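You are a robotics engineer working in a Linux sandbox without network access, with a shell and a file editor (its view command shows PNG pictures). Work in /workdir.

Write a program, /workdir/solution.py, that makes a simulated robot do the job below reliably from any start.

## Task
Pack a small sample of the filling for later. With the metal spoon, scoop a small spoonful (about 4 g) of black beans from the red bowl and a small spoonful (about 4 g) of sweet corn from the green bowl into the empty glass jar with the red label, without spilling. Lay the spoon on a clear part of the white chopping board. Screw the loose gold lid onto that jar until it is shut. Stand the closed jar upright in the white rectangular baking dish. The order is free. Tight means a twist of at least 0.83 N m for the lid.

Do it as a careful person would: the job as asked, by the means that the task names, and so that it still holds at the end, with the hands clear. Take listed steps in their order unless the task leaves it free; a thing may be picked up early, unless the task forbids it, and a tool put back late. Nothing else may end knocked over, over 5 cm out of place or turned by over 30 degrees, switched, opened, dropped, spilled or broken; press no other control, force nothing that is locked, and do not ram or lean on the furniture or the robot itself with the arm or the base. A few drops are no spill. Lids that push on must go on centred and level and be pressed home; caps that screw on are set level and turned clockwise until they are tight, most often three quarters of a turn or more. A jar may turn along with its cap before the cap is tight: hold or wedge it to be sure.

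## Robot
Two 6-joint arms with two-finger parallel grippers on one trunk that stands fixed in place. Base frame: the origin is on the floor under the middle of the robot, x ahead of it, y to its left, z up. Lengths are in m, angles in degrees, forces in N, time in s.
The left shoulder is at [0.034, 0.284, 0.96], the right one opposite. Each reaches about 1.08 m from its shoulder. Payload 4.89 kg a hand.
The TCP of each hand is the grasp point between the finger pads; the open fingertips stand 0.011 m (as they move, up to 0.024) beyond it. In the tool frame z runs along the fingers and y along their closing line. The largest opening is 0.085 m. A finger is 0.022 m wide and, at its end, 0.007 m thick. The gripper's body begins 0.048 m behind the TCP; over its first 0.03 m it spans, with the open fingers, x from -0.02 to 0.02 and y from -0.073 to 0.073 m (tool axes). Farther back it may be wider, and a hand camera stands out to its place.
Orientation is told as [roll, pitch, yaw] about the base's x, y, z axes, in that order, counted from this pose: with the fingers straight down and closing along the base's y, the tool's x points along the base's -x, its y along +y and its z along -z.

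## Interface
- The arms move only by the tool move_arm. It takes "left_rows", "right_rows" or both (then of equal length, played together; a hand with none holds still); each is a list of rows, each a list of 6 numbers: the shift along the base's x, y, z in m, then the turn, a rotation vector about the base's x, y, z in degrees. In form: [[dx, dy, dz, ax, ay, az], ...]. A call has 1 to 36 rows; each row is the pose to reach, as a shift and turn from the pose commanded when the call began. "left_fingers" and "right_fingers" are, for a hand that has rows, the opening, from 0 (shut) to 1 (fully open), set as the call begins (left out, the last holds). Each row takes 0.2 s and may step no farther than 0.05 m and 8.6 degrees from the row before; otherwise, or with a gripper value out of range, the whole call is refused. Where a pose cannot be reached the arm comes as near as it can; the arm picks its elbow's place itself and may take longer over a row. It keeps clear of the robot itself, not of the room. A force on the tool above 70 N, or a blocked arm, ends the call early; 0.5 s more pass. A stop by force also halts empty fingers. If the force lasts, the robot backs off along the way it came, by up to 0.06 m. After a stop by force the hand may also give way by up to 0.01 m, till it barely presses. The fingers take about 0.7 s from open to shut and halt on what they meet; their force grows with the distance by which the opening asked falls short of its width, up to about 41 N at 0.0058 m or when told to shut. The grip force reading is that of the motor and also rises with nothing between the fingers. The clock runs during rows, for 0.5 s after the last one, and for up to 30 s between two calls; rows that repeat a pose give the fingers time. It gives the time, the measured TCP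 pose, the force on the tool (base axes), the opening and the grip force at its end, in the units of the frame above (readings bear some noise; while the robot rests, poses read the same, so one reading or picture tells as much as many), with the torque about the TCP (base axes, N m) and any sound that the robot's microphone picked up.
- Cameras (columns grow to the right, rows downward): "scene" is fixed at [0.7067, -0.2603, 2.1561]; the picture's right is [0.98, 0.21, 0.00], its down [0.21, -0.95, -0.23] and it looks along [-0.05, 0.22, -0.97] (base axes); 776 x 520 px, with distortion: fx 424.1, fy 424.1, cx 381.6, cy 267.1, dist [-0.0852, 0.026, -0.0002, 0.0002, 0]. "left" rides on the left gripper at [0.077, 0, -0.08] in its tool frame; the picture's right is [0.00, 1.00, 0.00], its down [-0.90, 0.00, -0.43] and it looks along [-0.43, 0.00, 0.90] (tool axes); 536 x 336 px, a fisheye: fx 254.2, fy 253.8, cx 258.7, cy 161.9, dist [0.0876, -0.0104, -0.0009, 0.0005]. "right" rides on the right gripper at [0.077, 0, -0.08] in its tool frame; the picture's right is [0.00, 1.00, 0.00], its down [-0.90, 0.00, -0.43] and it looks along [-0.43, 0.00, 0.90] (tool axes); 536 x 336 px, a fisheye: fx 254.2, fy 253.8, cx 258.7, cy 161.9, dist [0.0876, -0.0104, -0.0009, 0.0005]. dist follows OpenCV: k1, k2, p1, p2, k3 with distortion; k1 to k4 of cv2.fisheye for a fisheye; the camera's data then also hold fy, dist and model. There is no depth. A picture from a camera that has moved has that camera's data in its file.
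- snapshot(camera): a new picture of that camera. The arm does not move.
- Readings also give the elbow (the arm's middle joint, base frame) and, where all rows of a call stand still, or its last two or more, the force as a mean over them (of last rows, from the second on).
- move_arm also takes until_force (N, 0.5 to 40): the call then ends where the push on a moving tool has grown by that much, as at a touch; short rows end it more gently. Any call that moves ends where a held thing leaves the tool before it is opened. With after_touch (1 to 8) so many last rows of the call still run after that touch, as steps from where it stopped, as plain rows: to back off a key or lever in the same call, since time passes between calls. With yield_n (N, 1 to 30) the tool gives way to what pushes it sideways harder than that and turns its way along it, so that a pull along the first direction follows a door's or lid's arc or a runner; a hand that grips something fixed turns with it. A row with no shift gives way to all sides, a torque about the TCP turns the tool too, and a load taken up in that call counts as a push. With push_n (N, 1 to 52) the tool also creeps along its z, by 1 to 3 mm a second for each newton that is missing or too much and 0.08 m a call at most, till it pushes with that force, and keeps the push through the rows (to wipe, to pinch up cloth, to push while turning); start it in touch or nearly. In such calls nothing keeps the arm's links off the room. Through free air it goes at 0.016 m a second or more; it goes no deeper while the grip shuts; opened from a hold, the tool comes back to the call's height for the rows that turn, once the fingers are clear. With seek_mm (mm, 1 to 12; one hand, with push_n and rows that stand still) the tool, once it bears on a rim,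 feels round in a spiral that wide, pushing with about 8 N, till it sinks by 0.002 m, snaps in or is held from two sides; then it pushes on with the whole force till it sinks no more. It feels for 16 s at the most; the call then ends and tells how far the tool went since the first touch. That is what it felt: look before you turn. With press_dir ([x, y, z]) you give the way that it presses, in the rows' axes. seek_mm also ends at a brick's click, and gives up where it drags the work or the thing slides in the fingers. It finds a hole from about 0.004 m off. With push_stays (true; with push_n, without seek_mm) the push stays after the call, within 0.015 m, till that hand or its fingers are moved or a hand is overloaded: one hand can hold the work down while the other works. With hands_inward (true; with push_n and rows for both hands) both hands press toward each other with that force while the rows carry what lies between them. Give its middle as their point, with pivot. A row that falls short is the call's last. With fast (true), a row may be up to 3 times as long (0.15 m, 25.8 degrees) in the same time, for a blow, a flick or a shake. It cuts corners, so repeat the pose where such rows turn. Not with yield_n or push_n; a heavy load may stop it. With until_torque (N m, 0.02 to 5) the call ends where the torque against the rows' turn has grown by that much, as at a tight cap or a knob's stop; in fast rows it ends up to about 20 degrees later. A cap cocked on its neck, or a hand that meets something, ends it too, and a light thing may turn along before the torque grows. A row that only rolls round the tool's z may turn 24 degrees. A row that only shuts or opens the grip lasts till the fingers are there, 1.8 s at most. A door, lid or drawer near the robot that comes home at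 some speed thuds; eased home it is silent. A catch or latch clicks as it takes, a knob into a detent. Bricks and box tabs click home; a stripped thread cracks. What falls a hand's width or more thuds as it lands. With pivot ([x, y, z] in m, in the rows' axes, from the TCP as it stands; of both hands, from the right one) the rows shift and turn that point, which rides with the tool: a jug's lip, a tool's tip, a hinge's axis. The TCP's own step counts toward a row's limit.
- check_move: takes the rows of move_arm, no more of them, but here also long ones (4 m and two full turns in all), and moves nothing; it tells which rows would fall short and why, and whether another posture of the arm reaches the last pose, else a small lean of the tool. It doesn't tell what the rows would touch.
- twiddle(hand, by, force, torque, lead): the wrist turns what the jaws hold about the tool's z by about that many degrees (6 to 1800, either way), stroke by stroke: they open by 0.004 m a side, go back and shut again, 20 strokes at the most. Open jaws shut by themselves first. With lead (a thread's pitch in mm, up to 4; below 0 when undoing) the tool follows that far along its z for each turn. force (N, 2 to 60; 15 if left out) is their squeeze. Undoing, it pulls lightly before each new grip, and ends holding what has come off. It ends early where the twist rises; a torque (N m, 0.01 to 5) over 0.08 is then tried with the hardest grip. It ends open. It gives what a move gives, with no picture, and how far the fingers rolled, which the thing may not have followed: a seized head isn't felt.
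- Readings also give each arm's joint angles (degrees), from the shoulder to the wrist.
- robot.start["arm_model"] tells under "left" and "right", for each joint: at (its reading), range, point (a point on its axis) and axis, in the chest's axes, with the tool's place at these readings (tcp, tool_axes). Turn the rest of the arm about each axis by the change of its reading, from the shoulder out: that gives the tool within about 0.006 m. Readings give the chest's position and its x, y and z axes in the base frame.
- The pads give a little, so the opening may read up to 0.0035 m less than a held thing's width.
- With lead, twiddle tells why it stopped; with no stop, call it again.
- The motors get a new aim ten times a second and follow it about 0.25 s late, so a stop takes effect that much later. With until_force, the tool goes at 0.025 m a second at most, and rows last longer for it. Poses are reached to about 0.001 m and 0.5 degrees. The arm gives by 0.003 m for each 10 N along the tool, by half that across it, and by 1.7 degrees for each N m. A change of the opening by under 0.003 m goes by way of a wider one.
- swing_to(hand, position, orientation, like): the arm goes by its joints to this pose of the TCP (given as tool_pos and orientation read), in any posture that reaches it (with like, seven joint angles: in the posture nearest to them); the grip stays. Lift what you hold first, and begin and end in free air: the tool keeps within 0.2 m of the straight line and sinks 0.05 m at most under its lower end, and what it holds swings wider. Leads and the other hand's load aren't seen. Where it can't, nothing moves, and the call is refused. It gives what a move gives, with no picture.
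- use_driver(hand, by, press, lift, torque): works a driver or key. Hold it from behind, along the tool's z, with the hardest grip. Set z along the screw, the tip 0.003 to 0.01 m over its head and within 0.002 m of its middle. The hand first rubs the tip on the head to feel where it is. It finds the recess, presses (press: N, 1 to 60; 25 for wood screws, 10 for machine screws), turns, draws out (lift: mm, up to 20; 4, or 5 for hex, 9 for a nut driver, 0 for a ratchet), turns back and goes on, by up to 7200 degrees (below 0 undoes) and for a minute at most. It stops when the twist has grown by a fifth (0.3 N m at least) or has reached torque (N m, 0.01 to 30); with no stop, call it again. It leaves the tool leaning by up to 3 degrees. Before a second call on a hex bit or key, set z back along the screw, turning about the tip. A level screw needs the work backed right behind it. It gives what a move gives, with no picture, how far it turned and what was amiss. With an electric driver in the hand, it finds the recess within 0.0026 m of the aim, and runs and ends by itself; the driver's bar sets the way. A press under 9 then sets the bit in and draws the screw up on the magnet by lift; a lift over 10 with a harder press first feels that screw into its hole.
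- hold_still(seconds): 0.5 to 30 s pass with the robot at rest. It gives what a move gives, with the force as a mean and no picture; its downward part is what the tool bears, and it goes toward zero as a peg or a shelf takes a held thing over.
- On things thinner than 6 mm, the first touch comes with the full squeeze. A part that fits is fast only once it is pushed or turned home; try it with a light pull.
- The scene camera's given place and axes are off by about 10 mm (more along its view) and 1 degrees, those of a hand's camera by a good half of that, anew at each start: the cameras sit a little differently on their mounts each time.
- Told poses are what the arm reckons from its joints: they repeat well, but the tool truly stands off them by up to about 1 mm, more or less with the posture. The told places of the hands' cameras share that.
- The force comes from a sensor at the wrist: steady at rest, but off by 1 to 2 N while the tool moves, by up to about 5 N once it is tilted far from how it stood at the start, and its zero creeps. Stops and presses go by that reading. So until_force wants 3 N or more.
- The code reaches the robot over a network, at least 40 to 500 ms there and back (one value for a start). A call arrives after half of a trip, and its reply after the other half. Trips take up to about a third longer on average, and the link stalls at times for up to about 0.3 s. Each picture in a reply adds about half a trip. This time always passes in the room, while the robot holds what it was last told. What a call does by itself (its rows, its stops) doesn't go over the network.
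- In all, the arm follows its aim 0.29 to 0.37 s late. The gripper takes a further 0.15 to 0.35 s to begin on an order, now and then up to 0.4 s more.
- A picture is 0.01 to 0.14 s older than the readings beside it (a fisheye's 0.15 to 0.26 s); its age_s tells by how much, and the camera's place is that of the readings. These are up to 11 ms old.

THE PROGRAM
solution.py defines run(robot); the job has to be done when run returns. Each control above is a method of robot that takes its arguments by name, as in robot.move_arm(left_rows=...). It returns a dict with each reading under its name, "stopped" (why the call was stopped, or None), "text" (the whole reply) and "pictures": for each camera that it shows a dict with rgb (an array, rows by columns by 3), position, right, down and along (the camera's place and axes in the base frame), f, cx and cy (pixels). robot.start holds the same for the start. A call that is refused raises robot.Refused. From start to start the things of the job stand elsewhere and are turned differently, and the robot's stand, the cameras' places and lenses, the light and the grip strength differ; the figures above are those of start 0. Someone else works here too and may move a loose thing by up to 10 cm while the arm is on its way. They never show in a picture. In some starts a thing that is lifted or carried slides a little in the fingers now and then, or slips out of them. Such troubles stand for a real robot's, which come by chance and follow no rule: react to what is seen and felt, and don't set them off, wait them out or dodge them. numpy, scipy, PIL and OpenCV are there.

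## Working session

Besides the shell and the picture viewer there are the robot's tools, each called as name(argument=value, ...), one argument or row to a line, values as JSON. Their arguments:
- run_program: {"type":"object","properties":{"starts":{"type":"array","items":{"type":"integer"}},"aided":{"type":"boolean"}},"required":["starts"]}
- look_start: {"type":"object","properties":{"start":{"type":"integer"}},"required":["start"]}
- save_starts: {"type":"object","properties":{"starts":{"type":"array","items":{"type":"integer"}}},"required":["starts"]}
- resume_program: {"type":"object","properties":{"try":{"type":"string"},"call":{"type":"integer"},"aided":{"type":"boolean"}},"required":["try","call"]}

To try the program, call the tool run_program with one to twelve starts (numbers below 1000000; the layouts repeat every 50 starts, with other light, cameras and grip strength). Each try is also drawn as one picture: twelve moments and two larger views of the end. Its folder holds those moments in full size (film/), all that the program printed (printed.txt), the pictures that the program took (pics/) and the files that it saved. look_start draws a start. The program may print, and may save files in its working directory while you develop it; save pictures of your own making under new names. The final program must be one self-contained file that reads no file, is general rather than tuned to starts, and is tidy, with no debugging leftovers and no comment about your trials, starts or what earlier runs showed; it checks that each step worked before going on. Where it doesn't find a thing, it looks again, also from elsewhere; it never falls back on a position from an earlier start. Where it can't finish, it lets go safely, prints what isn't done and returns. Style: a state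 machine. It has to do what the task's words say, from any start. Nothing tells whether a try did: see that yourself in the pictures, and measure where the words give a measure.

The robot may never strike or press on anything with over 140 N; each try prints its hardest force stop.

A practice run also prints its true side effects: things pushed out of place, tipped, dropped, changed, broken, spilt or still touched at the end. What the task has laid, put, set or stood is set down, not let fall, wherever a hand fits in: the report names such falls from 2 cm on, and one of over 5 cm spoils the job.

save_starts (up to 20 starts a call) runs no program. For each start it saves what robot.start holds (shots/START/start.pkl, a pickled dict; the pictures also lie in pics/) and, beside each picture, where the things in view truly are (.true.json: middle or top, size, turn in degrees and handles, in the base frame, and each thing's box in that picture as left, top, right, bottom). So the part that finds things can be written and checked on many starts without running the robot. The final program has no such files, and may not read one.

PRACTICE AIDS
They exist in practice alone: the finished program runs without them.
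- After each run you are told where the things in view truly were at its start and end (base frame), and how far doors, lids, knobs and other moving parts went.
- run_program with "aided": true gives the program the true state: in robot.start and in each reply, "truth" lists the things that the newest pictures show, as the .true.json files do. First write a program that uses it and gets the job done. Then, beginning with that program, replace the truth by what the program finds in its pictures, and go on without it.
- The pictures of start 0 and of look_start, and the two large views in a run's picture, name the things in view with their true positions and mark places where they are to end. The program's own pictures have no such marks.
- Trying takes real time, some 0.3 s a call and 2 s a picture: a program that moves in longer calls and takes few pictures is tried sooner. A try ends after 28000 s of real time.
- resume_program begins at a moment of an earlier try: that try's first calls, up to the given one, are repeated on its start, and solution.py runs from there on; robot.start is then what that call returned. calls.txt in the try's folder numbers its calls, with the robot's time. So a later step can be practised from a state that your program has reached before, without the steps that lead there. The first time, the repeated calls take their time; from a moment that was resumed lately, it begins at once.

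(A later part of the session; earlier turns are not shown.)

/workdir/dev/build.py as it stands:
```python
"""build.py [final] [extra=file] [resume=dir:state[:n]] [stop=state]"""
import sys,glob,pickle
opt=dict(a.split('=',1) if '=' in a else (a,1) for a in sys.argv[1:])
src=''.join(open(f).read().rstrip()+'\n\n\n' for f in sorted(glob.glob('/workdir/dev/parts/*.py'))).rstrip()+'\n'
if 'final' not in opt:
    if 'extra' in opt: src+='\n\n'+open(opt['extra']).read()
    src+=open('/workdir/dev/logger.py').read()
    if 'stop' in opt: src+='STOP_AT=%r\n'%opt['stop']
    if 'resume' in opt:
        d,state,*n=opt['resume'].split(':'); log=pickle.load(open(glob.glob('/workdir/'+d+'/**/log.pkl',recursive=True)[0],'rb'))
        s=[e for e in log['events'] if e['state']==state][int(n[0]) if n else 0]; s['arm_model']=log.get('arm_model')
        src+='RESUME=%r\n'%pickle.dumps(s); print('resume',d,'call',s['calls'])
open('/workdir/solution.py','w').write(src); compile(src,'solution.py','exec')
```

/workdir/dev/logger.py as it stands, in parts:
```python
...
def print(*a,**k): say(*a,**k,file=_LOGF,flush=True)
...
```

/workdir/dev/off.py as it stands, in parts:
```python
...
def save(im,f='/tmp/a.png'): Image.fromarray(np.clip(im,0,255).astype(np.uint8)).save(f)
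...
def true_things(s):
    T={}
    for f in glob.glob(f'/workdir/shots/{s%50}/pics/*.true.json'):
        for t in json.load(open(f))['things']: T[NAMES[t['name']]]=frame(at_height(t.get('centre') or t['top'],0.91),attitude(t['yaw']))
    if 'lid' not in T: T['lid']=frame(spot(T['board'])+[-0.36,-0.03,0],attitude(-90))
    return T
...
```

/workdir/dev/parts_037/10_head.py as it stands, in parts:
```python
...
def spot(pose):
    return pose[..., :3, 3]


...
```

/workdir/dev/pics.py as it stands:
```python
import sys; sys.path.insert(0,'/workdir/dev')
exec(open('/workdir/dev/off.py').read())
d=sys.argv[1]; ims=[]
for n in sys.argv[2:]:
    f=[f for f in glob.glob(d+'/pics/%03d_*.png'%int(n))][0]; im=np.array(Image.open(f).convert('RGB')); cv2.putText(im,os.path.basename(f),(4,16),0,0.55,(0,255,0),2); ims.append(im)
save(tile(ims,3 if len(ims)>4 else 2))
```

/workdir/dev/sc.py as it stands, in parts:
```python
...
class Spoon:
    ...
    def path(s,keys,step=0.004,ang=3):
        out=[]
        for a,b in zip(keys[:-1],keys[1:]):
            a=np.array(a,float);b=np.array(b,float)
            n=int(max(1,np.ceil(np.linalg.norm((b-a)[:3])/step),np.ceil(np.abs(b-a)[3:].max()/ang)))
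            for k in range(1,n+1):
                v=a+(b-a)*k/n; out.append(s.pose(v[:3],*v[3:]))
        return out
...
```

View /tmp/a.png

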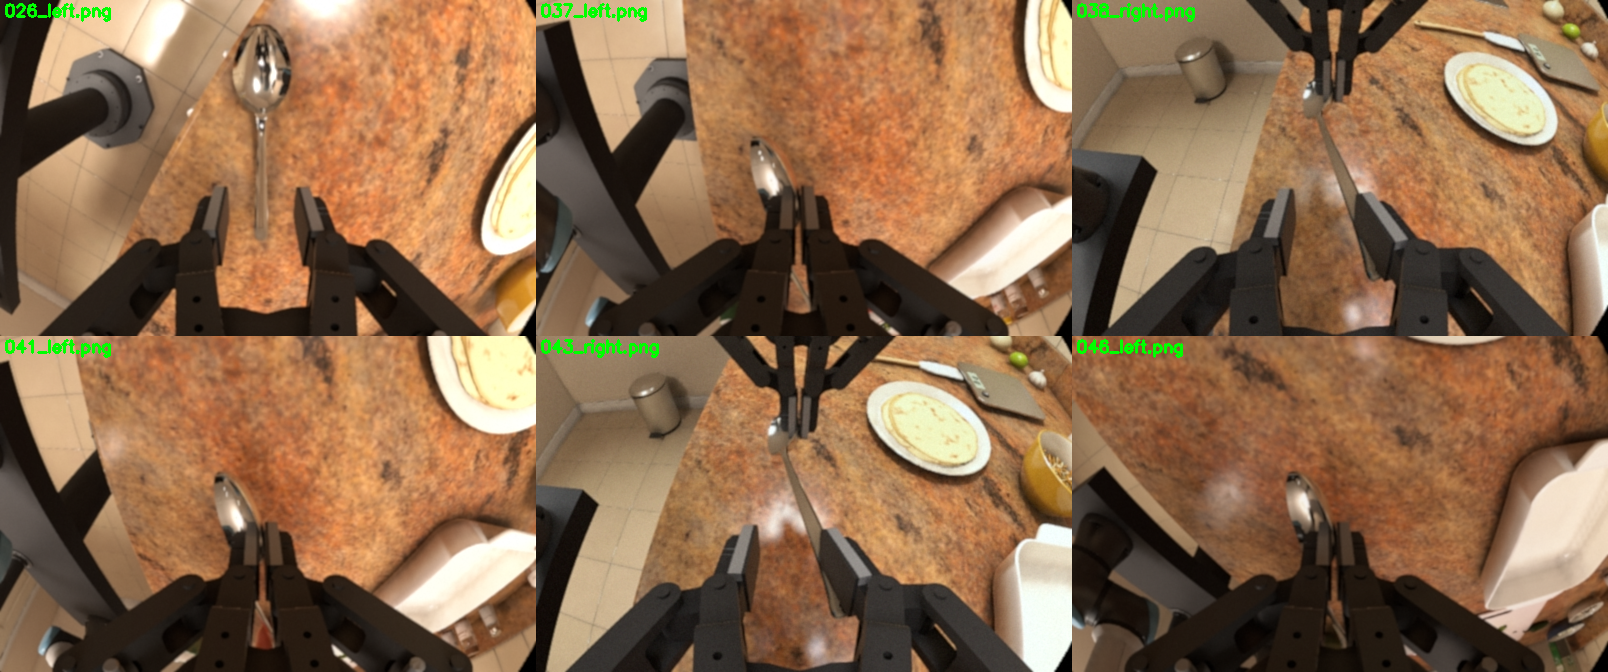

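```bash
cd /workdir; python3 dev/pics.py runs/039_start24 271 274 276 279 281 283; python3 - <<'EOF'
from PIL import Image
ims=[Image.open('/workdir/runs/039_start%d/film.png'%k) for k in (24,27,28)]
W=ims[0].size[0]; out=Image.new('RGB',(W,1200))
for i,im in enumerate(ims): out.paste(im.crop((0,600,W,1000)),(0,400*i))
out.save('/tmp/b.png')
EOF
```

```text
(no output)
```

View /tmp/a.png

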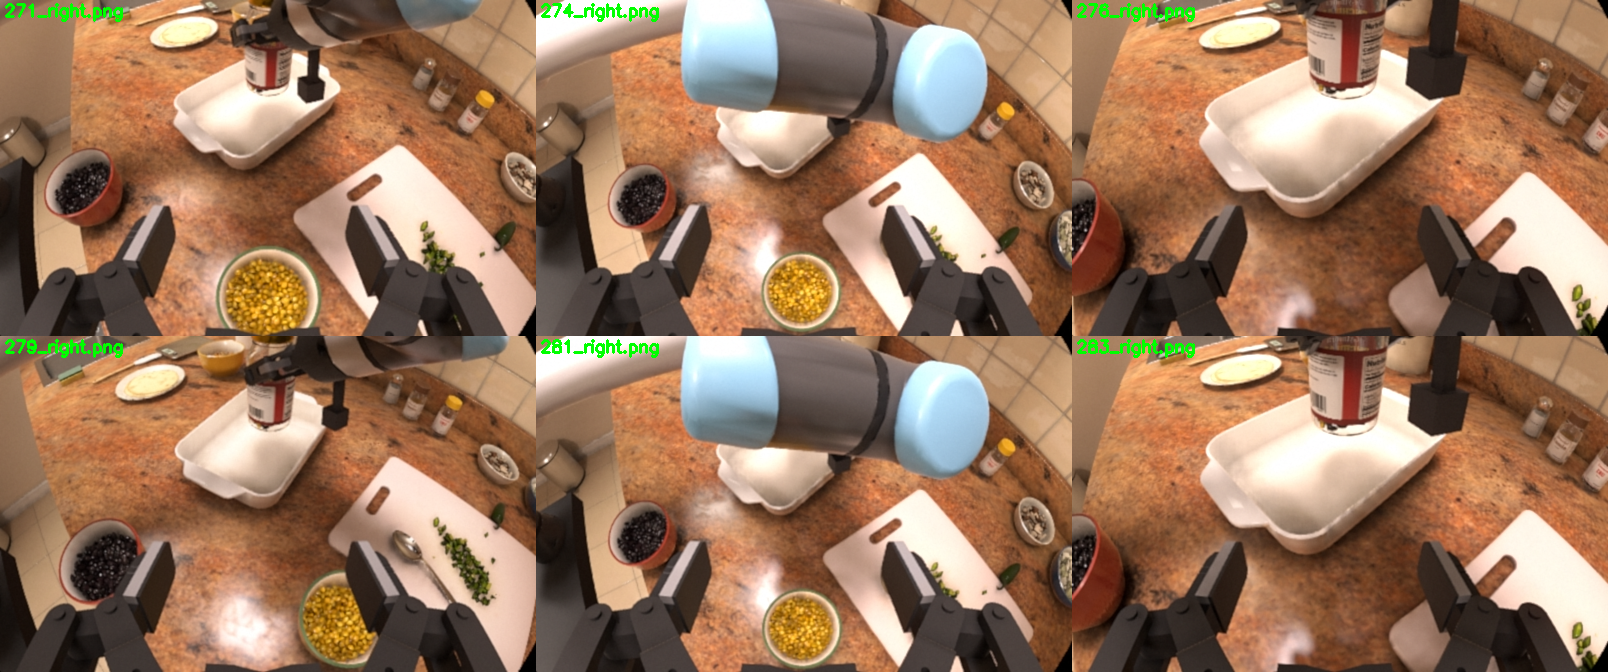

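View /tmp/b.png

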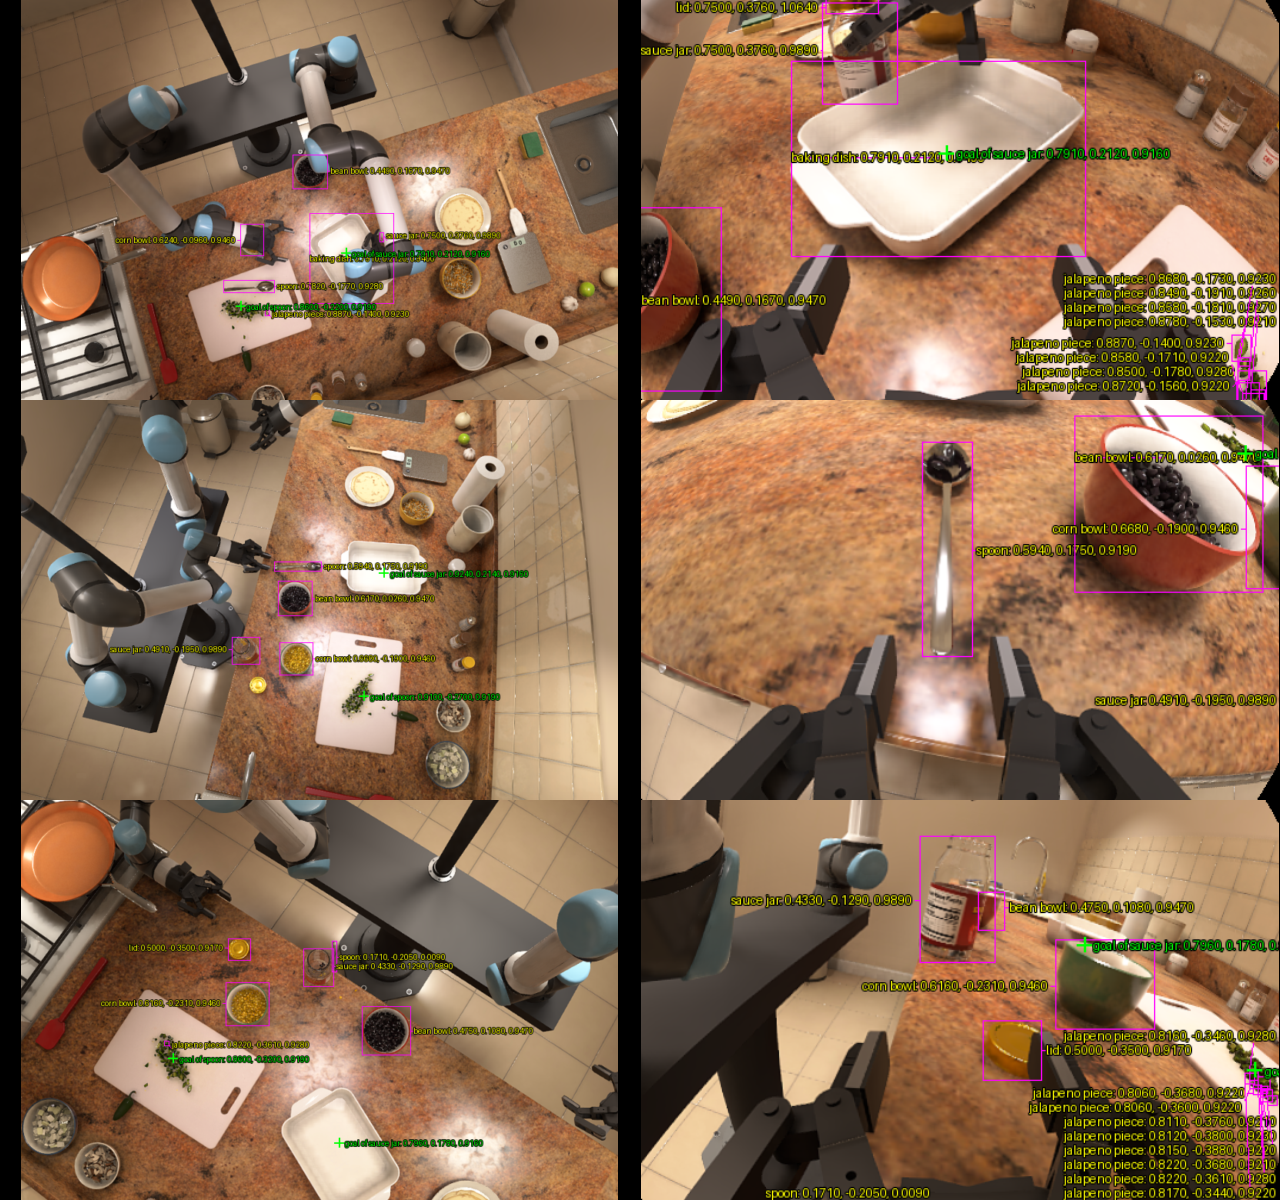

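save_starts(
  starts=[20,21,22,23,24,25,26,27,28,29],
)

```text
shots/20: start.pkl, pics/000_scene.true.json, pics/000_right.true.json, pics/000_left.true.json
shots/21: start.pkl, pics/000_scene.true.json, pics/000_right.true.json, pics/000_left.true.json
shots/22: start.pkl, pics/000_scene.true.json, pics/000_right.true.json, pics/000_left.true.json
shots/23: start.pkl, pics/000_scene.true.json, pics/000_right.true.json, pics/000_left.true.json
shots/24: start.pkl, pics/000_scene.true.json, pics/000_right.true.json, pics/000_left.true.json
shots/25: start.pkl, pics/000_scene.true.json, pics/000_right.true.json, pics/000_left.true.json
shots/26: start.pkl, pics/000_scene.true.json, pics/000_right.true.json, pics/000_left.true.json
shots/27: start.pkl, pics/000_scene.true.json, pics/000_right.true.json, pics/000_left.true.json
shots/28: start.pkl, pics/000_scene.true.json, pics/000_right.true.json, pics/000_left.true.json
shots/29: start.pkl, pics/000_scene.true.json, pics/000_right.true.json, pics/000_left.true.json
```

```bash
cd /workdir; cat dev/fuzz.py; cat dev/dry_stubs.py 2>/dev/null; cat runs/039_start20/printed.txt; grep -n "blocked" -B3 -A3 runs/039_start20/calls.txt | head; nproc
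```

```text
"""fuzz.py first last : random layouts, kinematics only"""
import sys; ARGS=sys.argv[1:]; __name__='fuzz'
exec(open('/workdir/dev/dry.py').read())
ROOM=Room(0.91)
def rim(n,P):
    th=getattr(ROOM,n); return placed(P,Spoon.edge) if n=='spoon' else placed(P,circle(th.radius,0,24)) if hasattr(th,'radius') else placed(P,np.concatenate(mirrored(strokes(th.edge,longest=0.02)[:,0],*QUARTERS)))
def free(T,n,P,margin):
    r=Room(0.91)
    for m,p in T.items():
        if m!=n: getattr(r,m).rest=p@frame((-0.02*(m=='board'),0,0))
    pts=rim(n,P); return r.footroom(np.vstack([pts,spot(P)]))>margin and pts[:,0].min()>T['front']+0.015 if 'front' in T else None
def layout(rng):
    x0,y0=rng.choice([0.5,0.55,0.55,0.6,0.6]),rng.choice([-0.25,-0.25,-0.3,-0.3,-0.3,-0.35])
    T={'lid':frame((x0,y0,0.91)),'board':frame((x0+0.36,y0+0.03,0.91),attitude(-88))}
    def ok(n,P,margin):
        r=Room(0.91)
        for m,p in T.items():
            if m!=n: getattr(r,m).rest=p@frame((-0.02*(m=='board'),0,0))
        pts=rim(n,P); return r.footroom(np.vstack([pts,spot(P)]))>margin and pts[:,0].min()>x0-0.125 and pts[:,0].max()<1.13+0.05*(n in('dish','board'))
    for n,dx,dy in (('dish',(0.27,0.41),(0.42,0.59)),('spoon',(-0.08,0.12),(0.64,0.85)),('beans',(-0.06,0.12),(0.36,0.7)),('corn',(-0.05,0.14),(-0.05,0.21)),('jar',(-0.08,0.16),(0.06,0.46))):
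        for _ in range(300):
            P=frame((x0+rng.uniform(*dx),y0+rng.uniform(*dy),0.91),attitude(rng.uniform(0,360) if n in('dish','spoon') else 0))
            if ok(n,P,0.035): T[n]=P; break
        else: return layout(rng)
    moved=None
    if rng.random()<0.6:
        n=rng.choice(['spoon','spoon','spoon','jar','jar','lid','lid','beans','corn'])
        for _ in range(100):
            P=shifted(T[n],heading(rng.uniform(0,360))*rng.uniform(0.05,0.1))@frame(axes=attitude(rng.uniform(-25,25)*(n=='spoon')))
            if ok(n,P,0.01): T[n]=P; moved=n; break
    return T,moved,x0-0.14
def fuzz(seed,verbose=False):
    global calibrate
    rng=np.random.default_rng(seed); T,moved,front=layout(rng)
    rb=Dry(seed%20); job=Job(rb); job.room.counter=0.91; JOB[:]=[job]; SEEN[0]=0; SEENJ.clear()
    for n,p in T.items(): getattr(job.room,n).rest=p@frame((-0.02*(n=='board'),0,0))
    bare=np.array([(x,y,0.91) for x in np.arange(front+0.02,1.0,0.02) for y in np.arange(-0.5,0.66,0.02)]); bare=bare[[job.room.footroom(p)>0.02 for p in bare]]
    calibrate=lambda *a:({'left':0,'right':0},0.91,bare)
    def refit(views):
        if job.room.spoon.carrier is job.right and not hasattr(job,'slid'):
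            job.slid=True; pads=frame(PAD_MIDDLE*UP)
            job.right.hold=pads@frame(axes=attitude(0,rng.normal(0,5)))@np.linalg.inv(pads)@job.right.hold@frame((rng.normal(0,0.002),0,0),attitude(0,0,rng.normal(0,9)))
    job.locate=lambda *a,**k: True; job.refit=refit
    state=job.survey; out=[]; fail=None; slow=0
    while state:
        rb.state=state.__name__; t=time.process_time()
        try: state=state()
        except Trouble as e:
            fail=f'{rb.state}: {e}'
            if verbose: traceback.print_exc(limit=-4)
            break
        out.append(rb.state); slow=max(slow,time.process_time()-t)
        if len(out)>25: fail='loop '+' '.join(out[-4:]); break
    odd=[s for s in out if s in('shift_spoon','move_jar','retake_lid','pass_back')]
    print(seed,'FAIL '+fail if fail else 'ok','| moved',moved,*odd,'| injar',len(SEENJ),'slow %.0f'%slow,('| '+' '.join('%s %.2f %.2f'%(n,*spot(T[n])[:2]) for n in('spoon','beans','corn','jar','lid','dish'))) if fail else '',flush=True)
    return job
if ARGS:
    seeds=range(int(ARGS[1]),int(ARGS[2]),int(ARGS[3])) if ARGS[0]=='range' else map(int,ARGS)
    for s in seeds: fuzz(s,ARGS[0]!='range')
class _V:
    def sample(s,points):
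        rgb=np.full(points.shape,200.0); rgb[(np.abs(points[...,0]-0.965)<0.05)&(np.abs(points[...,1]+0.27)<0.095)]=0; rgb[points[...,1]>-0.105]=0
        return rgb,np.ones(points.shape[:2],bool)
Arm.look=lambda self:_V()
Dry.twiddle=lambda s,**a: dict({**s.r,'fingers rolled':109},text='the twist at the wrist rose to the torque asked for',stopped='the twist at the wrist rose to the torque asked for')
_mv=Dry.move_arm
Dry.move_arm=lambda s,**a: dict(_mv(s,**a),text='')
_print=print
def print(*a,**k):
    if isinstance(a[0],int): _print(*a,**k)
scoop: the right arm was stopped: stopped in row 26 (right hand): the arm was blocked (forearm on something outside); the commanded pose is now the measured one
2
```

```bash
cd /workdir; python3 dev/build.py; python3 dev/dry.py 20 23 24 27 28 | cut -c1-300; python3 - <<'EOF'
import sys; sys.path.insert(0,'/workdir/dev')
exec(open('/workdir/dev/off.py').read())
for k in range(30):
    T=true_things(k); b=spot(T['board'])[:2]; o=b-(0.36,0.03)
    print(k,o.round(2),' '.join('%s %5.2f %5.2f'%(n,*(spot(T[n])[:2]-o)) for n in('spoon','beans','corn','jar','dish') if n in T))
EOF
```

```text
20 survey 119 | pick_spoo 25 | pass_spoo 48 | scoop 64 | pour 65 | scoop 46 | pour 77 | lay_spoon 81 | hold_jar 34 | pick_lid 26 | set_lid 80 | tighten 48 | grip_jar 66 | carry_jar 163 injar 2
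23 survey 115 | pick_spoo 27 | pass_spoo 48 | scoop 74 | pour 72 | scoop 56 | pour 66 | lay_spoon 84 | hold_jar 40 | pick_lid 29 | set_lid 73 | tighten 44 | grip_jar 57 | carry_jar 151 injar 2
24 survey 115 | pick_spoo 31 | pass_spoo 53 | scoop 73 | pour 65 | scoop 46 | pour 87 | lay_spoon 78 | hold_jar 35 | pick_lid 27 | set_lid 77 | tighten 49 | grip_jar 64 | carry_jar 127 injar 2
27 survey 117 | pick_spoo 29 | pass_spoo 51 | scoop 98 | pour 69 | scoop 87 | pour 64 | lay_spoon 84 | hold_jar 35 | pick_lid 26 | set_lid 79 | tighten 44 | grip_jar 71 | carry_jar 155 injar 2
0 [ 0.6 -0.3] spoon -0.07  0.72 beans -0.02  0.45 corn  0.07  0.13 jar -0.03  0.32 dish  0.34  0.47
1 [ 0.6 -0.3] spoon  0.03  0.75 beans  0.07  0.43 corn  0.11  0.07 jar  0.06  0.28 dish  0.37  0.53
2 [ 0.55 -0.25] spoon -0.03  0.78 beans -0.05  0.63 corn  0.11  0.15 jar  0.09  0.33 dish  0.35  0.48
3 [ 0.55 -0.3 ] spoon  0.02  0.71 beans  0.00  0.50 corn  0.12  0.10 jar  0.03  0.35 dish  0.39  0.51
4 [ 0.5  -0.25] spoon  0.08  0.83 beans -0.04  0.49 corn  0.13  0.10 jar  0.08  0.33 dish  0.39  0.50
5 [ 0.55 -0.3 ] spoon  0.09  0.76 beans -0.04  0.64 corn  0.01  0.16 jar  0.15  0.34 dish  0.38  0.48
6 [ 0.55 -0.25] spoon -0.06  0.76 beans  0.08  0.38 corn  0.07  0.17 jar -0.07  0.42 dish  0.37  0.46
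7 [ 0.6 -0.3] spoon  0.02  0.68 beans  0.07  0.41 corn  0.11 -0.04 jar -0.06  0.11 dish  0.37  0.47
8 [ 0.5  -0.25] spoon  0.11  0.65 beans -0.02  0.68 corn  0.10  0.20 jar -0.06  0.11 dish  0.36  0.47
9 [ 0.55 -0.25] spoon  0.08  0.67 beans  0.11  0.41 corn  0.07  0.19 jar -0.04  0.35 dish  0.38  0.52
10 [ 0.6 -0.3] spoon  0.06  0.82 beans -0.01  0.66 corn  0.10  0.18 jar  0.05  0.45 dish  0.35  0.51
11 [ 0.6 -0.3] spoon -0.05  0.78 beans  0.06  0.51 corn  0.04  0.17 jar  0.08  0.33 dish  0.40  0.43
12 [ 0.55 -0.3 ] spoon  0.00  0.81 beans  0.08  0.61 corn  0.10  0.17 jar  0.00  0.34 dish  0.27  0.58
13 [ 0.6  -0.35] spoon  0.04  0.80 beans  0.08  0.49 corn  0.08  0.11 jar  0.01  0.34 dish  0.29  0.52
14 [ 0.6 -0.3] spoon  0.01  0.66 beans  0.09  0.52 corn  0.13  0.01 jar  0.05  0.15 dish  0.38  0.51
15 [ 0.55 -0.3 ] spoon -0.01  0.83 beans  0.05  0.50 corn  0.05  0.19 jar -0.03  0.34 dish  0.40  0.44
16 [ 0.6  -0.35] spoon  0.11  0.67 beans -0.03  0.63 corn -0.04  0.17 jar  0.15  0.29 dish  0.34  0.53
17 [ 0.5 -0.3] spoon  0.06  0.72 beans  0.03  0.42 corn  0.08  0.19 jar  0.11  0.07 dish  0.32  0.49
18 [ 0.55 -0.25] spoon  0.01  0.83 beans -0.01  0.57 corn  0.02  0.16 jar  0.11  0.29 dish  0.32  0.49
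19 [ 0.6 -0.3] spoon  0.10  0.65 beans -0.02  0.43 corn  0.13  0.12 jar  0.13  0.35 dish  0.35  0.48
20 [ 0.55 -0.25] spoon  0.03  0.67 beans  0.00  0.48 corn  0.12  0.06 jar  0.07  0.33 dish  0.41  0.49
21 [ 0.6 -0.3] spoon  0.10  0.71 beans -0.02  0.51 corn  0.14  0.13 jar  0.02  0.33 dish  0.36  0.54
22 [ 0.55 -0.3 ] spoon -0.04  0.71 beans  0.07  0.45 corn  0.12  0.08 jar -0.02  0.22 dish  0.36  0.53
23 [ 0.55 -0.25] spoon -0.04  0.74 beans  0.16  0.36 corn -0.06  0.28 jar  0.02  0.12 dish  0.39  0.54
24 [ 0.5  -0.25] spoon  0.04  0.80 beans -0.05  0.42 corn  0.12  0.15 jar -0.06  0.25 dish  0.29  0.46
25 [ 0.6  -0.35] spoon  0.02  0.82 beans -0.04  0.50 corn  0.01  0.10 jar  0.09  0.27 dish  0.39  0.55
26 [ 0.55 -0.3 ] spoon  0.08  0.78 beans  0.07  0.54 corn -0.02  0.15 jar  0.14  0.19 dish  0.44  0.61
27 [ 0.55 -0.3 ] spoon  0.02  0.72 beans  0.07  0.33 corn  0.12  0.11 jar -0.06  0.11 dish  0.37  0.51Traceback (most recent call last):
  File "/workdir/dev/dry.py", line 50, in <module>
    for k in map(int,sys.argv[1:]): dry(k,np.random.default_rng(seed*100+k) if seed else None)
                                    ~~~^^^^^^^^^^^^^^^^^^^^^^^^^^^^^^^^^^^^^^^^^^^^^^^^^^^^^^^
  File "/workdir/dev/dry.py", line 21, in dry
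    rb=Dry(k); job=Job(rb); T=true_things(k); job.room.counter=0.91; JOB[:]=[job]; SEEN[0]=0
                              ~~~~~~~~~~~^^^
  File "<string>", line 34, in true_things
KeyError: 'baking dish'
Traceback (most recent call last):
  File "<stdin>", line 4, in <module>
  File "<string>", line 34, in true_things
KeyError: 'baking dish'
```

run_program(
  starts=[23,27,28,20],
)

```text
start 23: the program ran to its end; ended at 333 s after 114 calls; force stops 0; side effects: spilled 3 ml or g; something was spilt; picture: runs/041_start23/film.png
truly, at the start (base frame, m): spoon middle [0.513, 0.494, 0.919], turned 124.0 degrees; bean bowl middle [0.708, 0.11, 0.947], turned 136.0 degrees; sauce jar middle [0.573, -0.13, 0.989], turned 142.0 degrees; corn bowl middle [0.493, 0.029, 0.946], turned 3.0 degrees; chopping board top [0.91, -0.22, 0.919], turned -88.0 degrees; dish top [0.942, 0.295, 0.916], turned 84.0 degrees; lid middle [0.55, -0.25, 0.917], turned -90.0 degrees
truly, at the end (base frame, m): spoon middle [0.693, -0.158, 0.919], turned 75.0 degrees; bean bowl middle [0.708, 0.11, 0.947], turned 136.0 degrees; sauce jar middle [0.573, -0.13, 0.989], turned 142.0 degrees; corn bowl middle [0.493, 0.029, 0.946], turned 3.0 degrees; chopping board top [0.91, -0.22, 0.919], turned -88.0 degrees; dish top [0.942, 0.295, 0.916], turned 84.0 degrees; lid middle [0.55, -0.25, 0.917], turned -90.0 degrees; top drawer unit drawer middle [0.691, -0.27, 0.785], slid to 0.0 (shut 0.0, open 0.475); jalapeno piece middle [0.856, -0.268, 0.922], turned -93.0 degrees; jalapeno piece middle [0.856, -0.26, 0.922], turned -85.0 degrees; jalapeno piece middle [0.861, -0.276, 0.921], turned -91.0 degrees; jalapeno piece middle [0.862, -0.281, 0.923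], turned -91.0 degrees; jalapeno piece middle [0.865, -0.263, 0.922], turned -89.0 degrees; jalapeno piece middle [0.865, -0.288, 0.922], turned -91.0 degrees; jalapeno piece middle [0.866, -0.246, 0.928], turned -124.0 degrees; jalapeno piece middle [0.867, -0.245, 0.922], turned -90.0 degrees
truly, parts that move: top drawer unit drawer slides from 0 (shut) to 475 (open) mm: 0 at the start, 0 to 0 on the way, 0 at the end
[]

start 27: the program ran to its end; ended at 822 s after 278 calls; force stops 0; side effects: none; picture: runs/041_start27/film.png
truly, at the start (base frame, m): spoon middle [0.566, 0.419, 0.919], turned 152.0 degrees; bean bowl middle [0.617, 0.026, 0.947], turned -37.0 degrees; sauce jar middle [0.491, -0.195, 0.989], turned 17.0 degrees; corn bowl middle [0.668, -0.19, 0.946], turned -118.0 degrees; chopping board top [0.91, -0.27, 0.919], turned -88.0 degrees; dish top [0.924, 0.214, 0.916], turned -173.0 degrees; lid middle [0.55, -0.3, 0.917], turned -90.0 degrees
truly, at the end (base frame, m): spoon middle [0.565, 0.272, 0.919], turned 28.0 degrees; bean bowl middle [0.617, 0.026, 0.947], turned -37.0 degrees; sauce jar middle [0.491, -0.195, 0.989], turned 16.0 degrees; corn bowl middle [0.668, -0.19, 0.946], turned -118.0 degrees; chopping board top [0.91, -0.27, 0.919], turned -88.0 degrees; dish top [0.924, 0.214, 0.916], turned -173.0 degrees
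truly, parts that move: top drawer unit drawer slides from 0 (shut) to 475 (open) mm: 0 at the start, 0 to 0 on the way, 0 at the end; right food cupboard door turns from 0 (shut) to 94 (open) degrees: 0 at the start, 0 to 0 on the way, 0 at the end
[]

start 28: the program ran to its end; ended at 667 s after 260 calls; force stops 0; side effects: none; picture: runs/041_start28/film.png
truly, at the start (base frame, m): spoon middle [0.479, 0.315, 0.919], turned -104.0 degrees; bean bowl middle [0.475, 0.108, 0.947], turned 137.0 degrees; sauce jar middle [0.433, -0.129, 0.989], turned 85.0 degrees; corn bowl middle [0.616, -0.231, 0.946], turned -79.0 degrees; chopping board top [0.86, -0.32, 0.919], turned -88.0 degrees; dish top [0.796, 0.178, 0.916], turned 65.0 degrees; lid middle [0.5, -0.35, 0.917], turned -90.0 degrees; baking dish middle [0.796, 0.178, 0.94], turned 65.0 degrees
truly, at the end (base frame, m): spoon middle [0.78, -0.281, 0.928], turned 77.0 degrees; bean bowl middle [0.475, 0.108, 0.947], turned 137.0 degrees; sauce jar middle [0.779, 0.187, 0.995], turned 90.0 degrees; corn bowl middle [0.616, -0.231, 0.946], turned -79.0 degrees; chopping board top [0.86, -0.32, 0.919], turned -88.0 degrees; lid middle [0.779, 0.187, 1.071], turned 87.0 degrees; baking dish middle [0.796, 0.178, 0.94], turned 65.0 degrees; jalapeno piece middle [0.887, -0.24, 0.923], turned -90.0 degrees; jalapeno piece middle [0.858, -0.271, 0.922], turned -89.0 degrees; jalapeno piece middle [0.887, -0.258, 0.924], turned -90.0 degrees; jalapeno piece middle [0.868, -0.273, 0.923], turned -90.0 degrees; chopping board middle [0.86, -0.3, 0.914], turned -88.0 degrees; jalapeno piece middle [0.862, -0.321, 0.928], turned -99.0 degrees; jalapeno piece middle [0.821, -0.361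, 0.928], turned -113.0 degrees; jalapeno piece middle [0.833, -0.365, 0.932], turned -87.0 degrees; jalapeno piece middle [0.842, -0.377, 0.923], turned -90.0 degrees
truly, parts that move: top drawer unit drawer slides from 0 (shut) to 475 (open) mm: 0 at the start, 0 to 0 on the way, 0 at the end; second drawer unit drawer slides from 0 (shut) to 475 (open) mm: 0 at the start, 0 to 0 on the way, 0 at the end; dial turns from 0 (shut) to 355 (open) degrees: 0 at the start, 0 to 0 on the way, 0 at the end
['jar in the dish', 'lid tight', 'spoon on the board']

start 20: the program ran to its end; ended at 556 s after 214 calls; force stops 0; side effects: none; picture: runs/041_start20/film.png
truly, at the start (base frame, m): spoon middle [0.585, 0.424, 0.919], turned 61.0 degrees; bean bowl middle [0.551, 0.228, 0.947], turned -159.0 degrees; sauce jar middle [0.618, 0.081, 0.989], turned -33.0 degrees; corn bowl middle [0.671, -0.187, 0.946], turned -35.0 degrees; chopping board top [0.91, -0.22, 0.919], turned -88.0 degrees; dish top [0.965, 0.244, 0.916], turned 22.0 degrees; lid middle [0.55, -0.25, 0.917], turned -90.0 degrees
truly, at the end (base frame, m): spoon middle [0.852, -0.164, 0.928], turned 63.0 degrees; bean bowl middle [0.551, 0.228, 0.947], turned -159.0 degrees; sauce jar middle [0.956, 0.263, 0.995], turned -95.0 degrees; corn bowl middle [0.671, -0.187, 0.946], turned -35.0 degrees; chopping board top [0.91, -0.22, 0.919], turned -88.0 degrees; dish top [0.965, 0.244, 0.916], turned 22.0 degrees; frying pan middle [0.601, -0.701, 0.998], turned -82.0 degrees
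truly, parts that move: top drawer unit drawer slides from 0 (shut) to 475 (open) mm: 0 at the start, 0 to 0 on the way, 0 at the end; gas range front left knob turns from 0 (shut) to 160 (open) degrees: 0 at the start, 0 to 0 on the way, 0 at the end; dial turns from 0 (shut) to 355 (open) degrees: 0 at the start, 0 to 0 on the way, 0 at the end
['jar in the dish', 'lid tight', 'spoon on the board']
```

```bash
cd /workdir; sed -i "s/T\[NAMES\[t\['name'\]\]\]=/T[NAMES.get(t['name'],'dish')]=/" dev/off.py; for k in 23 27; do echo "#### $k"; f=$(find runs/041_start$k -name log.txt); grep -v "locate\|refit\|calibr" $f | cut -c1-330 | awk '!s[substr($0,1,40)]++' | head -60; done
```

```text
#### 23
== survey t=0 call=0
== pick_spoon t=36 call=18
== pass_spoon t=67 call=24
== scoop t=85 call=32
load bean bowl black depth 0.0050 -> 0.00 g (0)
  CHECK every row is in reach ['stopped', 'text', 'every row is in reach', 'pictures']
load bean bowl black depth 0.0050 -> 2.31 g (301)
load bean bowl black depth 0.0062 -> 1.98 g (268)
load bean bowl black depth 0.0076 -> 6.83 g (694)
load bean bowl black depth 0.0056 -> 2.40 g (311)
load bean bowl black depth 0.0067 -> 2.69 g (339)
== pour t=150 call=57
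load jar black depth 0.0067 -> 1.96 g (266)
load jar black depth 0.0067 -> 0.00 g (0)
load IN JAR black 2.50 g
== scoop t=176 call=68
load bean bowl black depth 0.0067 -> 0.00 g (0)
load bean bowl black depth 0.0067 -> 0.84 g (138)
== pour t=192 call=76
load jar black depth 0.0067 -> 1.09 g (169)
load jar black depth 0.0067 -> 0.46 g (86)
load IN JAR black 4.00 g
== scoop t=234 call=93
load corn bowl yellow depth 0.0050 -> 0.00 g (0)
load corn bowl yellow depth 0.0050 -> 3.90 g (534)
== pour t=253 call=101
== move_jar t=253 call=101
  279 own view 45 0.84 off [21.   7.   1.5] 
move_jar: the jar is not in front of the hand
== recover t=279 call=105
== pour t=287 call=109
== move_jar t=287 call=109
move_jar: the right hand finds no place to wait at
== recover t=287 call=109
== give_up t=287 call=109
Not done: a spoonful from the corn bowl, spoon on the board, lid tight, jar in the dish
end t=333
#### 27
== survey t=0 call=0
== pick_spoon t=38 call=18
== pass_spoon t=70 call=24
== scoop t=89 call=32
load bean bowl black depth 0.0050 -> 0.00 g (0)
  CHECK every row is in reach ['stopped', 'text', 'every row is in reach', 'pictures']
load bean bowl black depth 0.0050 -> 5.10 g (554)
load bean bowl black depth 0.0042 -> 8.73 g (838)
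load bean bowl black depth 0.0014 -> 0.00 g (0)
== scoop t=151 call=51
== pour t=151 call=51
load jar black depth 0.0042 -> 0.00 g (0)
load IN JAR black 0.00 g
== scoop t=178 call=62
load bean bowl black depth 0.0042 -> 0.00 g (0)
== scoop t=191 call=67
== pass_back t=191 call=67
== pass_spoon t=226 call=77
== scoop t=239 call=85
load bean bowl black depth 0.0042 -> 1.76 g (245)
load bean bowl black depth 0.0058 -> 5.85 g (616)
load bean bowl black depth 0.0045 -> 2.79 g (349)
load bean bowl black depth 0.0053 -> 3.28 g (394)
== pour t=302 call=107
load jar black depth 0.0053 -> 1.81 g (250)
load jar black depth 0.0053 -> 0.00 g (0)
load IN JAR black 2.00 g
== scoop t=329 call=118
load bean bowl black depth 0.0053 -> 0.00 g (0)
load bean bowl black depth 0.0053 -> 2.84 g (353)
load bean bowl black depth 0.0048 -> 0.00 g (0)
load bean bowl black depth 0.0062 -> 0.30 g (63)
load bean bowl black depth 0.0073 -> 11.47 g (1034)
== scoop t=398 call=141
== pass_back t=398 call=141
== pass_spoon t=430 call=151
== scoop t=444 call=159
load bean bowl black depth 0.0045 -> 0.00 g (0)
load bean bowl black depth 0.0045 -> 5.87 g (618)
load bean bowl black depth 0.0018 -> 0.47 g (89)
load bean bowl black depth 0.0029 -> 0.31 g (63)
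load bean bowl black depth 0.0041 -> 8.95 g (854)
load bean bowl black depth 0.0013 -> 3.01 g (369)
load bean bowl black depth 0.0006 -> 6.21 g (645)
== scoop t=555 call=192
== pass_back t=555 call=192
== pass_spoon t=587 call=202
== scoop t=600 call=210
load bean bowl black depth -0.0022 -> 0.00 g (0)
load bean bowl black depth -0.0009 -> 0.00 g (0)
load bean bowl black depth 0.0005 -> 6.21 g (645)
load bean bowl black depth -0.0023 -> 2.81 g (350)
== scoop t=677 call=233
== pass_back t=677 call=233
== pass_spoon t=708 call=243
== scoop t=721 call=251
load bean bowl black depth -0.0028 -> 0.00 g (0)
load bean bowl black depth -0.0014 -> 0.87 g (142)
load bean bowl black depth -0.0006 -> 1.20 g (182)
== pour t=767 call=268
```

```bash
cd /workdir; for k in 28 20; do echo "#### $k"; f=$(find runs/041_start$k -name log.txt); grep -v "locate\|refit\|calibr\|^load" $f | cut -c1-300 | head -48; done
```

```text
#### 28
== survey t=0 call=0
== pick_spoon t=36 call=18
== pass_spoon t=71 call=24
== scoop t=92 call=32
  CHECK every row is in reach ['stopped', 'text', 'every row is in reach', 'pictures']
== scoop t=181 call=60
== pass_back t=185 call=64
== pass_spoon t=208 call=72
== scoop t=221 call=80
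== pour t=295 call=109
== scoop t=322 call=120
== pass_back t=333 call=125
== pass_spoon t=357 call=133
== scoop t=370 call=141
== pour t=390 call=149
== scoop t=434 call=166
== pour t=452 call=174
== lay_spoon t=479 call=185
== hold_jar t=513 call=200
  520 own view 81 0.59 off [-3.  0.  0.] 
  523 own view 82 0.63 off [0. 0. 0.] 
== pick_lid t=528 call=206
== set_lid t=541 call=212
  550 stop [move_arm] stopped in row 7 (right hand): the force on the tool changed by as muc L [ 0.4268 -0.1277  1.    ] [0.8 0.8 0.8] R [ 0.4309 -0.1275  1.0895] [0.2 0.4 0.5]
  push: lid at 0.0093 [0.0, 0.8, 1.0] [-0.1, -0.07, 0.01] [ 1.9 -0.5]
  554 stop [move_arm] stopped in row 1 (right hand): it sank and bears again, or is held fro L [ 0.4261 -0.1276  1.    ] [0.1 0.1 0.8] R [ 0.4316 -0.1282  1.082 ] [0.  0.8 1. ]
  push: lid at 0.0098 [-0.6, -0.1, 7.2] [-0.07, -0.01, 0.07] [ 1.7 -0.6]
  push: lid at 0.0102 [-0.6, -0.1, 4.5] [-0.09, -0.03, 0.07] [ 1.7 -0.4]
  push: lid at 0.0107 [-1.5, 0.6, 5.1] [-0.11, -0.11, 0.07] [ 1.5 -0.3]
  push: lid at 0.0111 [-2.2, 2.4, 7.3] [-0.08, 0.01, 0.07] [ 1.8 -0.2]
== tighten t=564 call=220
  rolled 77.0 3 gaps 0.0749 0.0749
  588 stop [twiddle] the twist at the wrist rose to the torque asked for L [ 0.426  -0.1275  1.0002] [0.2 0.9 2.3] R [ 0.4323 -0.1288  1.0819] [-0.1  0.1 -0.6]
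== grip_jar t=598 call=229
  611 own view 85 0.71 off [0. 1. 0.] 
  614 own view 86 0.72 off [0. 0. 0.] 
== carry_jar t=621 call=239
  654 stop [move_arm] stopped in row 15 (left hand): the force on the tool changed by as muc L [0.769  0.1885 1.0135] [ 1.9 -0.4  1.3] R [ 0.74   -0.0211  1.139 ] [ 1.  -0.9 -2. ]
end t=666
#### 20
== survey t=0 call=0
== pick_spoon t=39 call=18
== pass_spoon t=70 call=24
  72 stop [move_arm] stopped in row 1 (left hand): the held thing left the tool; the comman L [0.5847 0.4237 0.9665] [-0.6  0.2 -0.6] R [ 0.6204 -0.2401  1.1701] [-0.1  0.2 -0.5]
pass_spoon: the spoon has left the left hand
== recover t=72 call=25
== pick_spoon t=78 call=29
== pass_spoon t=91 call=35
== scoop t=109 call=43
  CHECK every row is in reach ['stopped', 'text', 'every row is in reach', 'pictures']
== scoop t=163 call=61
== pour t=163 call=61
== scoop t=190 call=72
== pass_back t=190 call=72
== pass_spoon t=214 call=81
== scoop t=227 call=89
== pour t=284 call=110
== scoop t=311 call=121
== pour t=327 call=129
== lay_spoon t=357 call=140
== hold_jar t=391 call=155
  398 own view 61 0.68 off [-3.   0.   1.5] 
  401 own view 62 0.71 off [ 0. -1.  0.] 
== pick_lid t=406 call=161
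== set_lid t=420 call=167
  430 stop [move_arm] stopped in row 7 (right hand): the force on the tool changed by as muc L [0.6116 0.0786 0.9993] [2.  0.  0.4] R [0.616  0.0794 1.0901] [-0.4 -0.8  1. ]
  push: lid at 0.0080 [0.6, -0.2, 1.0] [0.01, 0.02, 0.01] [2.4 0.5]
  435 stop [move_arm] stopped in row 1 (right hand): it sank and bears again, or is held fro L [0.6114 0.0787 0.9993] [ 1.4  0.7 -0.9] R [0.6181 0.0801 1.0822] [ 0.6 -0.2  1. ]
  push: lid at 0.0085 [0.3, -0.7, 6.0] [0.05, 0.05, 0.07] [2.5 0.4]
  push: lid at 0.0088 [-0.3, -0.2, 6.2] [0.02, 0.01, 0.08] [2.6 0.4]
  push: lid at 0.0094 [-1.2, -2.8, 8.3] [-0.25, 0.38, 0.06] [2.8 0.1]
  push: lid at 0.0100 [1.8, -0.5, 6.5] [0.08, 0.65, -0.03] [2.1 0.1]
== tighten t=445 call=175
  rolled 75.0 3 gaps 0.0732 0.074
  469 stop [twiddle] the twist at the wrist rose to the torque asked for L [0.6115 0.0785 0.9994] [ 2.3 -0.1 -0.6] R [0.6183 0.0795 1.0814] [-0.4 -0.3 -0.2]
== grip_jar t=479 call=184
  493 own view 65 0.70 off [0. 0. 0.] 
  496 own view 66 0.67 off [0. 0. 0.] 
== carry_jar t=504 call=194
  537 stop [move_arm] stopped in row 16 (left hand): the force on the tool changed by as muc L [0.9508 0.2681 1.0126] [ 1.8 -0.5 -1.9] R [0.8595 0.0664 1.138 ] [-1.5  0.1  0.9]
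end t=556
```

```bash
cd /workdir; f=$(find runs/041_start27 -name log.txt); grep "refit\|^==" $f | cut -c1-110 | sed -n 4,42p; tail -12 $f | cut -c1-200; echo; f=$(find runs/041_start23 -name log.txt); grep "locate jar\|^== [mp]\|own view" $f | cut -c1-140 | head -22; grep refit $f | tail -4 | cut -c1-110; grep -c "finds no place" $(find runs/041_start27 -name log.txt); f=$(find runs/041_start20 -name log.txt); grep "refit\|^==" $f | cut -c1-110 | sed -n 7,20p
```

```text
  80 refit roll 0 0.89 views [11, 12] shift [-0.3 -0.7 -2.5] turn [ 0.  -1.6  0.7] 
== scoop t=89 call=32
  106 refit roll -1 0.83 views [13, 14] shift [-4.5 -1.  -1.9] turn [-1.5  4.6 -0. ] 
  116 refit roll 2 0.88 views [15, 16] shift [ 0.   0.3 -0. ] turn [ 2.9 -0.   0.5] 
  134 refit roll 4 0.83 views [17, 18] shift [-0.5  0.3 -2.5] turn [3.  1.5 0.2] 
  151 refit roll -2 0.84 views [19, 20] shift [ 0.  -0.6  1.6] turn [-6.   1.  -0.3] 
== scoop t=151 call=51
== pour t=151 call=51
  160 refit roll -0 0.80 views [21, 22] shift [ 0.  -0.3 -1.5] turn [ 1.5 -0.7 -0.2] 
  173 refit roll -2 0.79 views [23, 24] shift [-0.   0.   0.5] turn [-1.5  0.   0. ] 
== scoop t=178 call=62
  191 refit roll -0 0.87 views [26, 27] shift [0.5 0.3 1. ] turn [1.5 0.7 0.5] 
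== scoop t=191 call=67
== pass_back t=191 call=67
  215 refit roll 0 1.13 views [28, 29] shift [ 1.   1.3 -3.5] turn [-0.  -2.1 -0.5] 
== pass_spoon t=226 call=77
  229 refit roll -0 0.87 views [30, 31] shift [-0.3 -0.1  0.5] turn [-0.   0.5 -0.7] 
== scoop t=239 call=85
  255 refit roll 1 0.87 views [32, 33] shift [-6.1 -1.2 -0.5] turn [1.5 4.5 0.5] 
  266 refit roll 1 0.87 views [34, 35] shift [ 0.  0. -1.] turn [-0. -1. -0.] 
  275 refit roll 3 0.88 views [36, 37] shift [0.  0.4 0.5] turn [1.5 0.4 0. ] 
  292 refit roll 2 0.90 views [38, 39] shift [ 1.6 -0.6 -2.2] turn [-1.3 -2.5  0.1] 
  302 refit roll 1 0.94 views [40, 41] shift [-0.9  0.1  1.7] turn [-0.1  1.9 -0.3] 
== pour t=302 call=107
  311 refit roll -0 0.93 views [42, 43] shift [ 0.5 -0.2  0.8] turn [-1.5  0.7  0.1] 
  324 refit roll -0 0.84 views [44, 45] shift [-0.5  0.  -0.5] turn [ 0.   0.  -0.2] 
== scoop t=329 call=118
  341 refit roll 0 0.79 views [47, 48] shift [-0.   0.5 -1.1] turn [ 0.  -0.3  0.3] 
  351 refit roll 0 0.80 views [49, 50] shift [ 1.  -0.3  0.5] turn [-0.  -0.3 -0. ] 
  368 refit roll 2 0.86 views [51, 52] shift [-4.5 -0.3 -2. ] turn [1.5 1.2 0.2] 
  378 refit roll 2 0.81 views [53, 54] shift [-0.5  0.3 -0.5] turn [-0.  -0.   0.2] 
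  388 refit roll 4 0.86 views [55, 56] shift [-1.1  0.6 -5.1] turn [3.  3.2 0.1] 
== scoop t=398 call=141
== pass_back t=398 call=141
  419 refit roll 3 1.08 views [57, 58] shift [-2.9  0.8 -5.2] turn [-1.4  4.3 -1. ] 
== pass_spoon t=430 call=151
  434 refit roll -0 0.85 views [59, 60] shift [-1.1 -0.1 -0. ] turn [-0.   4.2 -1. ] 
== scoop t=444 call=159
  461 refit roll 0 0.85 views [61, 62] shift [-4.3 -1.5 -9.8] turn [0.1 1.7 0.2] 
== recover t=776 call=269
== pour t=776 call=269
== move_jar t=776 call=269
move_jar: the right hand finds no place to wait at
== recover t=776 call=269
== pour t=776 call=269
== move_jar t=776 call=269
move_jar: the right hand finds no place to wait at
== recover t=776 call=269
== give_up t=776 call=269
Not done: a spoonful from the bean bowl, a spoonful from the corn bowl, spoon on the board, lid tight, jar in the dish
end t=822

  36 locate jar True views [8, 9] best 0.85 rest 0.85 0.31 0.30 [ 0.5732 -0.1315] 0  lie [0]
== pick_spoon t=36 call=18
== pass_spoon t=67 call=24
== pour t=150 call=57
  159 locate jar True views [25, 26] best 0.89 rest 0.89 0.89 0.36 [ 0.5718 -0.1297] 0  lie [0]
  172 locate jar True views [27, 28] best 0.91 rest 0.91 0.91 0.36 [ 0.5718 -0.1302] 0  lie [0]
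== pour t=192 call=76
  202 locate jar True views [34, 35] best 0.89 rest 0.89 0.89 0.34 [ 0.5718 -0.13  ] 0  lie [0]
  214 locate jar True views [36, 37] best 0.95 rest 0.95 0.95 0.37 [ 0.5718 -0.13  ] 0  lie [0]
  229 locate jar True views [38, 39] best 0.92 rest 0.92 0.92 0.34 [ 0.5718 -0.13  ] 0  lie [0]
== pour t=253 call=101
== move_jar t=253 call=101
  279 own view 45 0.84 off [21.   7.   1.5] 
  287 locate jar True views [46] best 0.96 rest 0.96 0.96 0.44 [ 0.5718 -0.131 ] 0  lie [0]
== pour t=287 call=109
== move_jar t=287 call=109
== pour t=287 call=109
== move_jar t=287 call=109
== pour t=287 call=109
== move_jar t=287 call=109
== pour t=287 call=109
== move_jar t=287 call=109
  214 refit roll -0 0.85 views [36, 37] shift [0.  0.9 2.5] turn [3.  1.7 0.3] 
  229 refit roll 3 0.74 views [38, 39] shift [ 2.1  0.3 -0.4] turn [ 3.  -2.   0.4] 
  243 refit roll -1 0.72 views [41, 42] shift [-6.5 -1.8 -9.5] turn [-4.4  4.9 -0.6] 
  253 refit roll -0 0.84 views [43, 44] shift [ 1.  -0.4  2. ] turn [ 1.5  1.4 -0. ] 
11
  100 refit roll 0 0.69 views [13, 14] shift [ 1.   0.  -1.5] turn [ 0.  -1.4 -0.2] 
== scoop t=109 call=43
  118 refit roll -1 0.79 views [15, 16] shift [-1.9 -0.3 -5.3] turn [-1.5  2.5  1. ] 
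  128 refit roll 2 0.75 views [17, 18] shift [ 0.5 -0.2 -0.5] turn [ 2.9 -1.4  0.7] 
  146 refit roll -0 0.85 views [19, 20] shift [-1.3  0.1 -1.1] turn [-1.5  3.8 -1. ] 
  163 refit roll -2 0.83 views [21, 22] shift [ 0.  -0.2  2.2] turn [-1.5  1.4 -0.1] 
== scoop t=163 call=61
== pour t=163 call=61
  172 refit roll -0 0.88 views [23, 24] shift [-0.5  0.1 -5.1] turn [ 1.5  2.4 -0. ] 
  185 refit roll -0 0.83 views [25, 26] shift [-0.5 -0.3 -0.5] turn [ 0.1 -0.5  0.1] 
== scoop t=190 call=72
== pass_back t=190 call=72
  204 refit roll -2 0.97 views [28, 29] shift [-0.   0.7 -0.4] turn [-1.5  0.3 -0.2] 
== pass_spoon t=214 call=81
```

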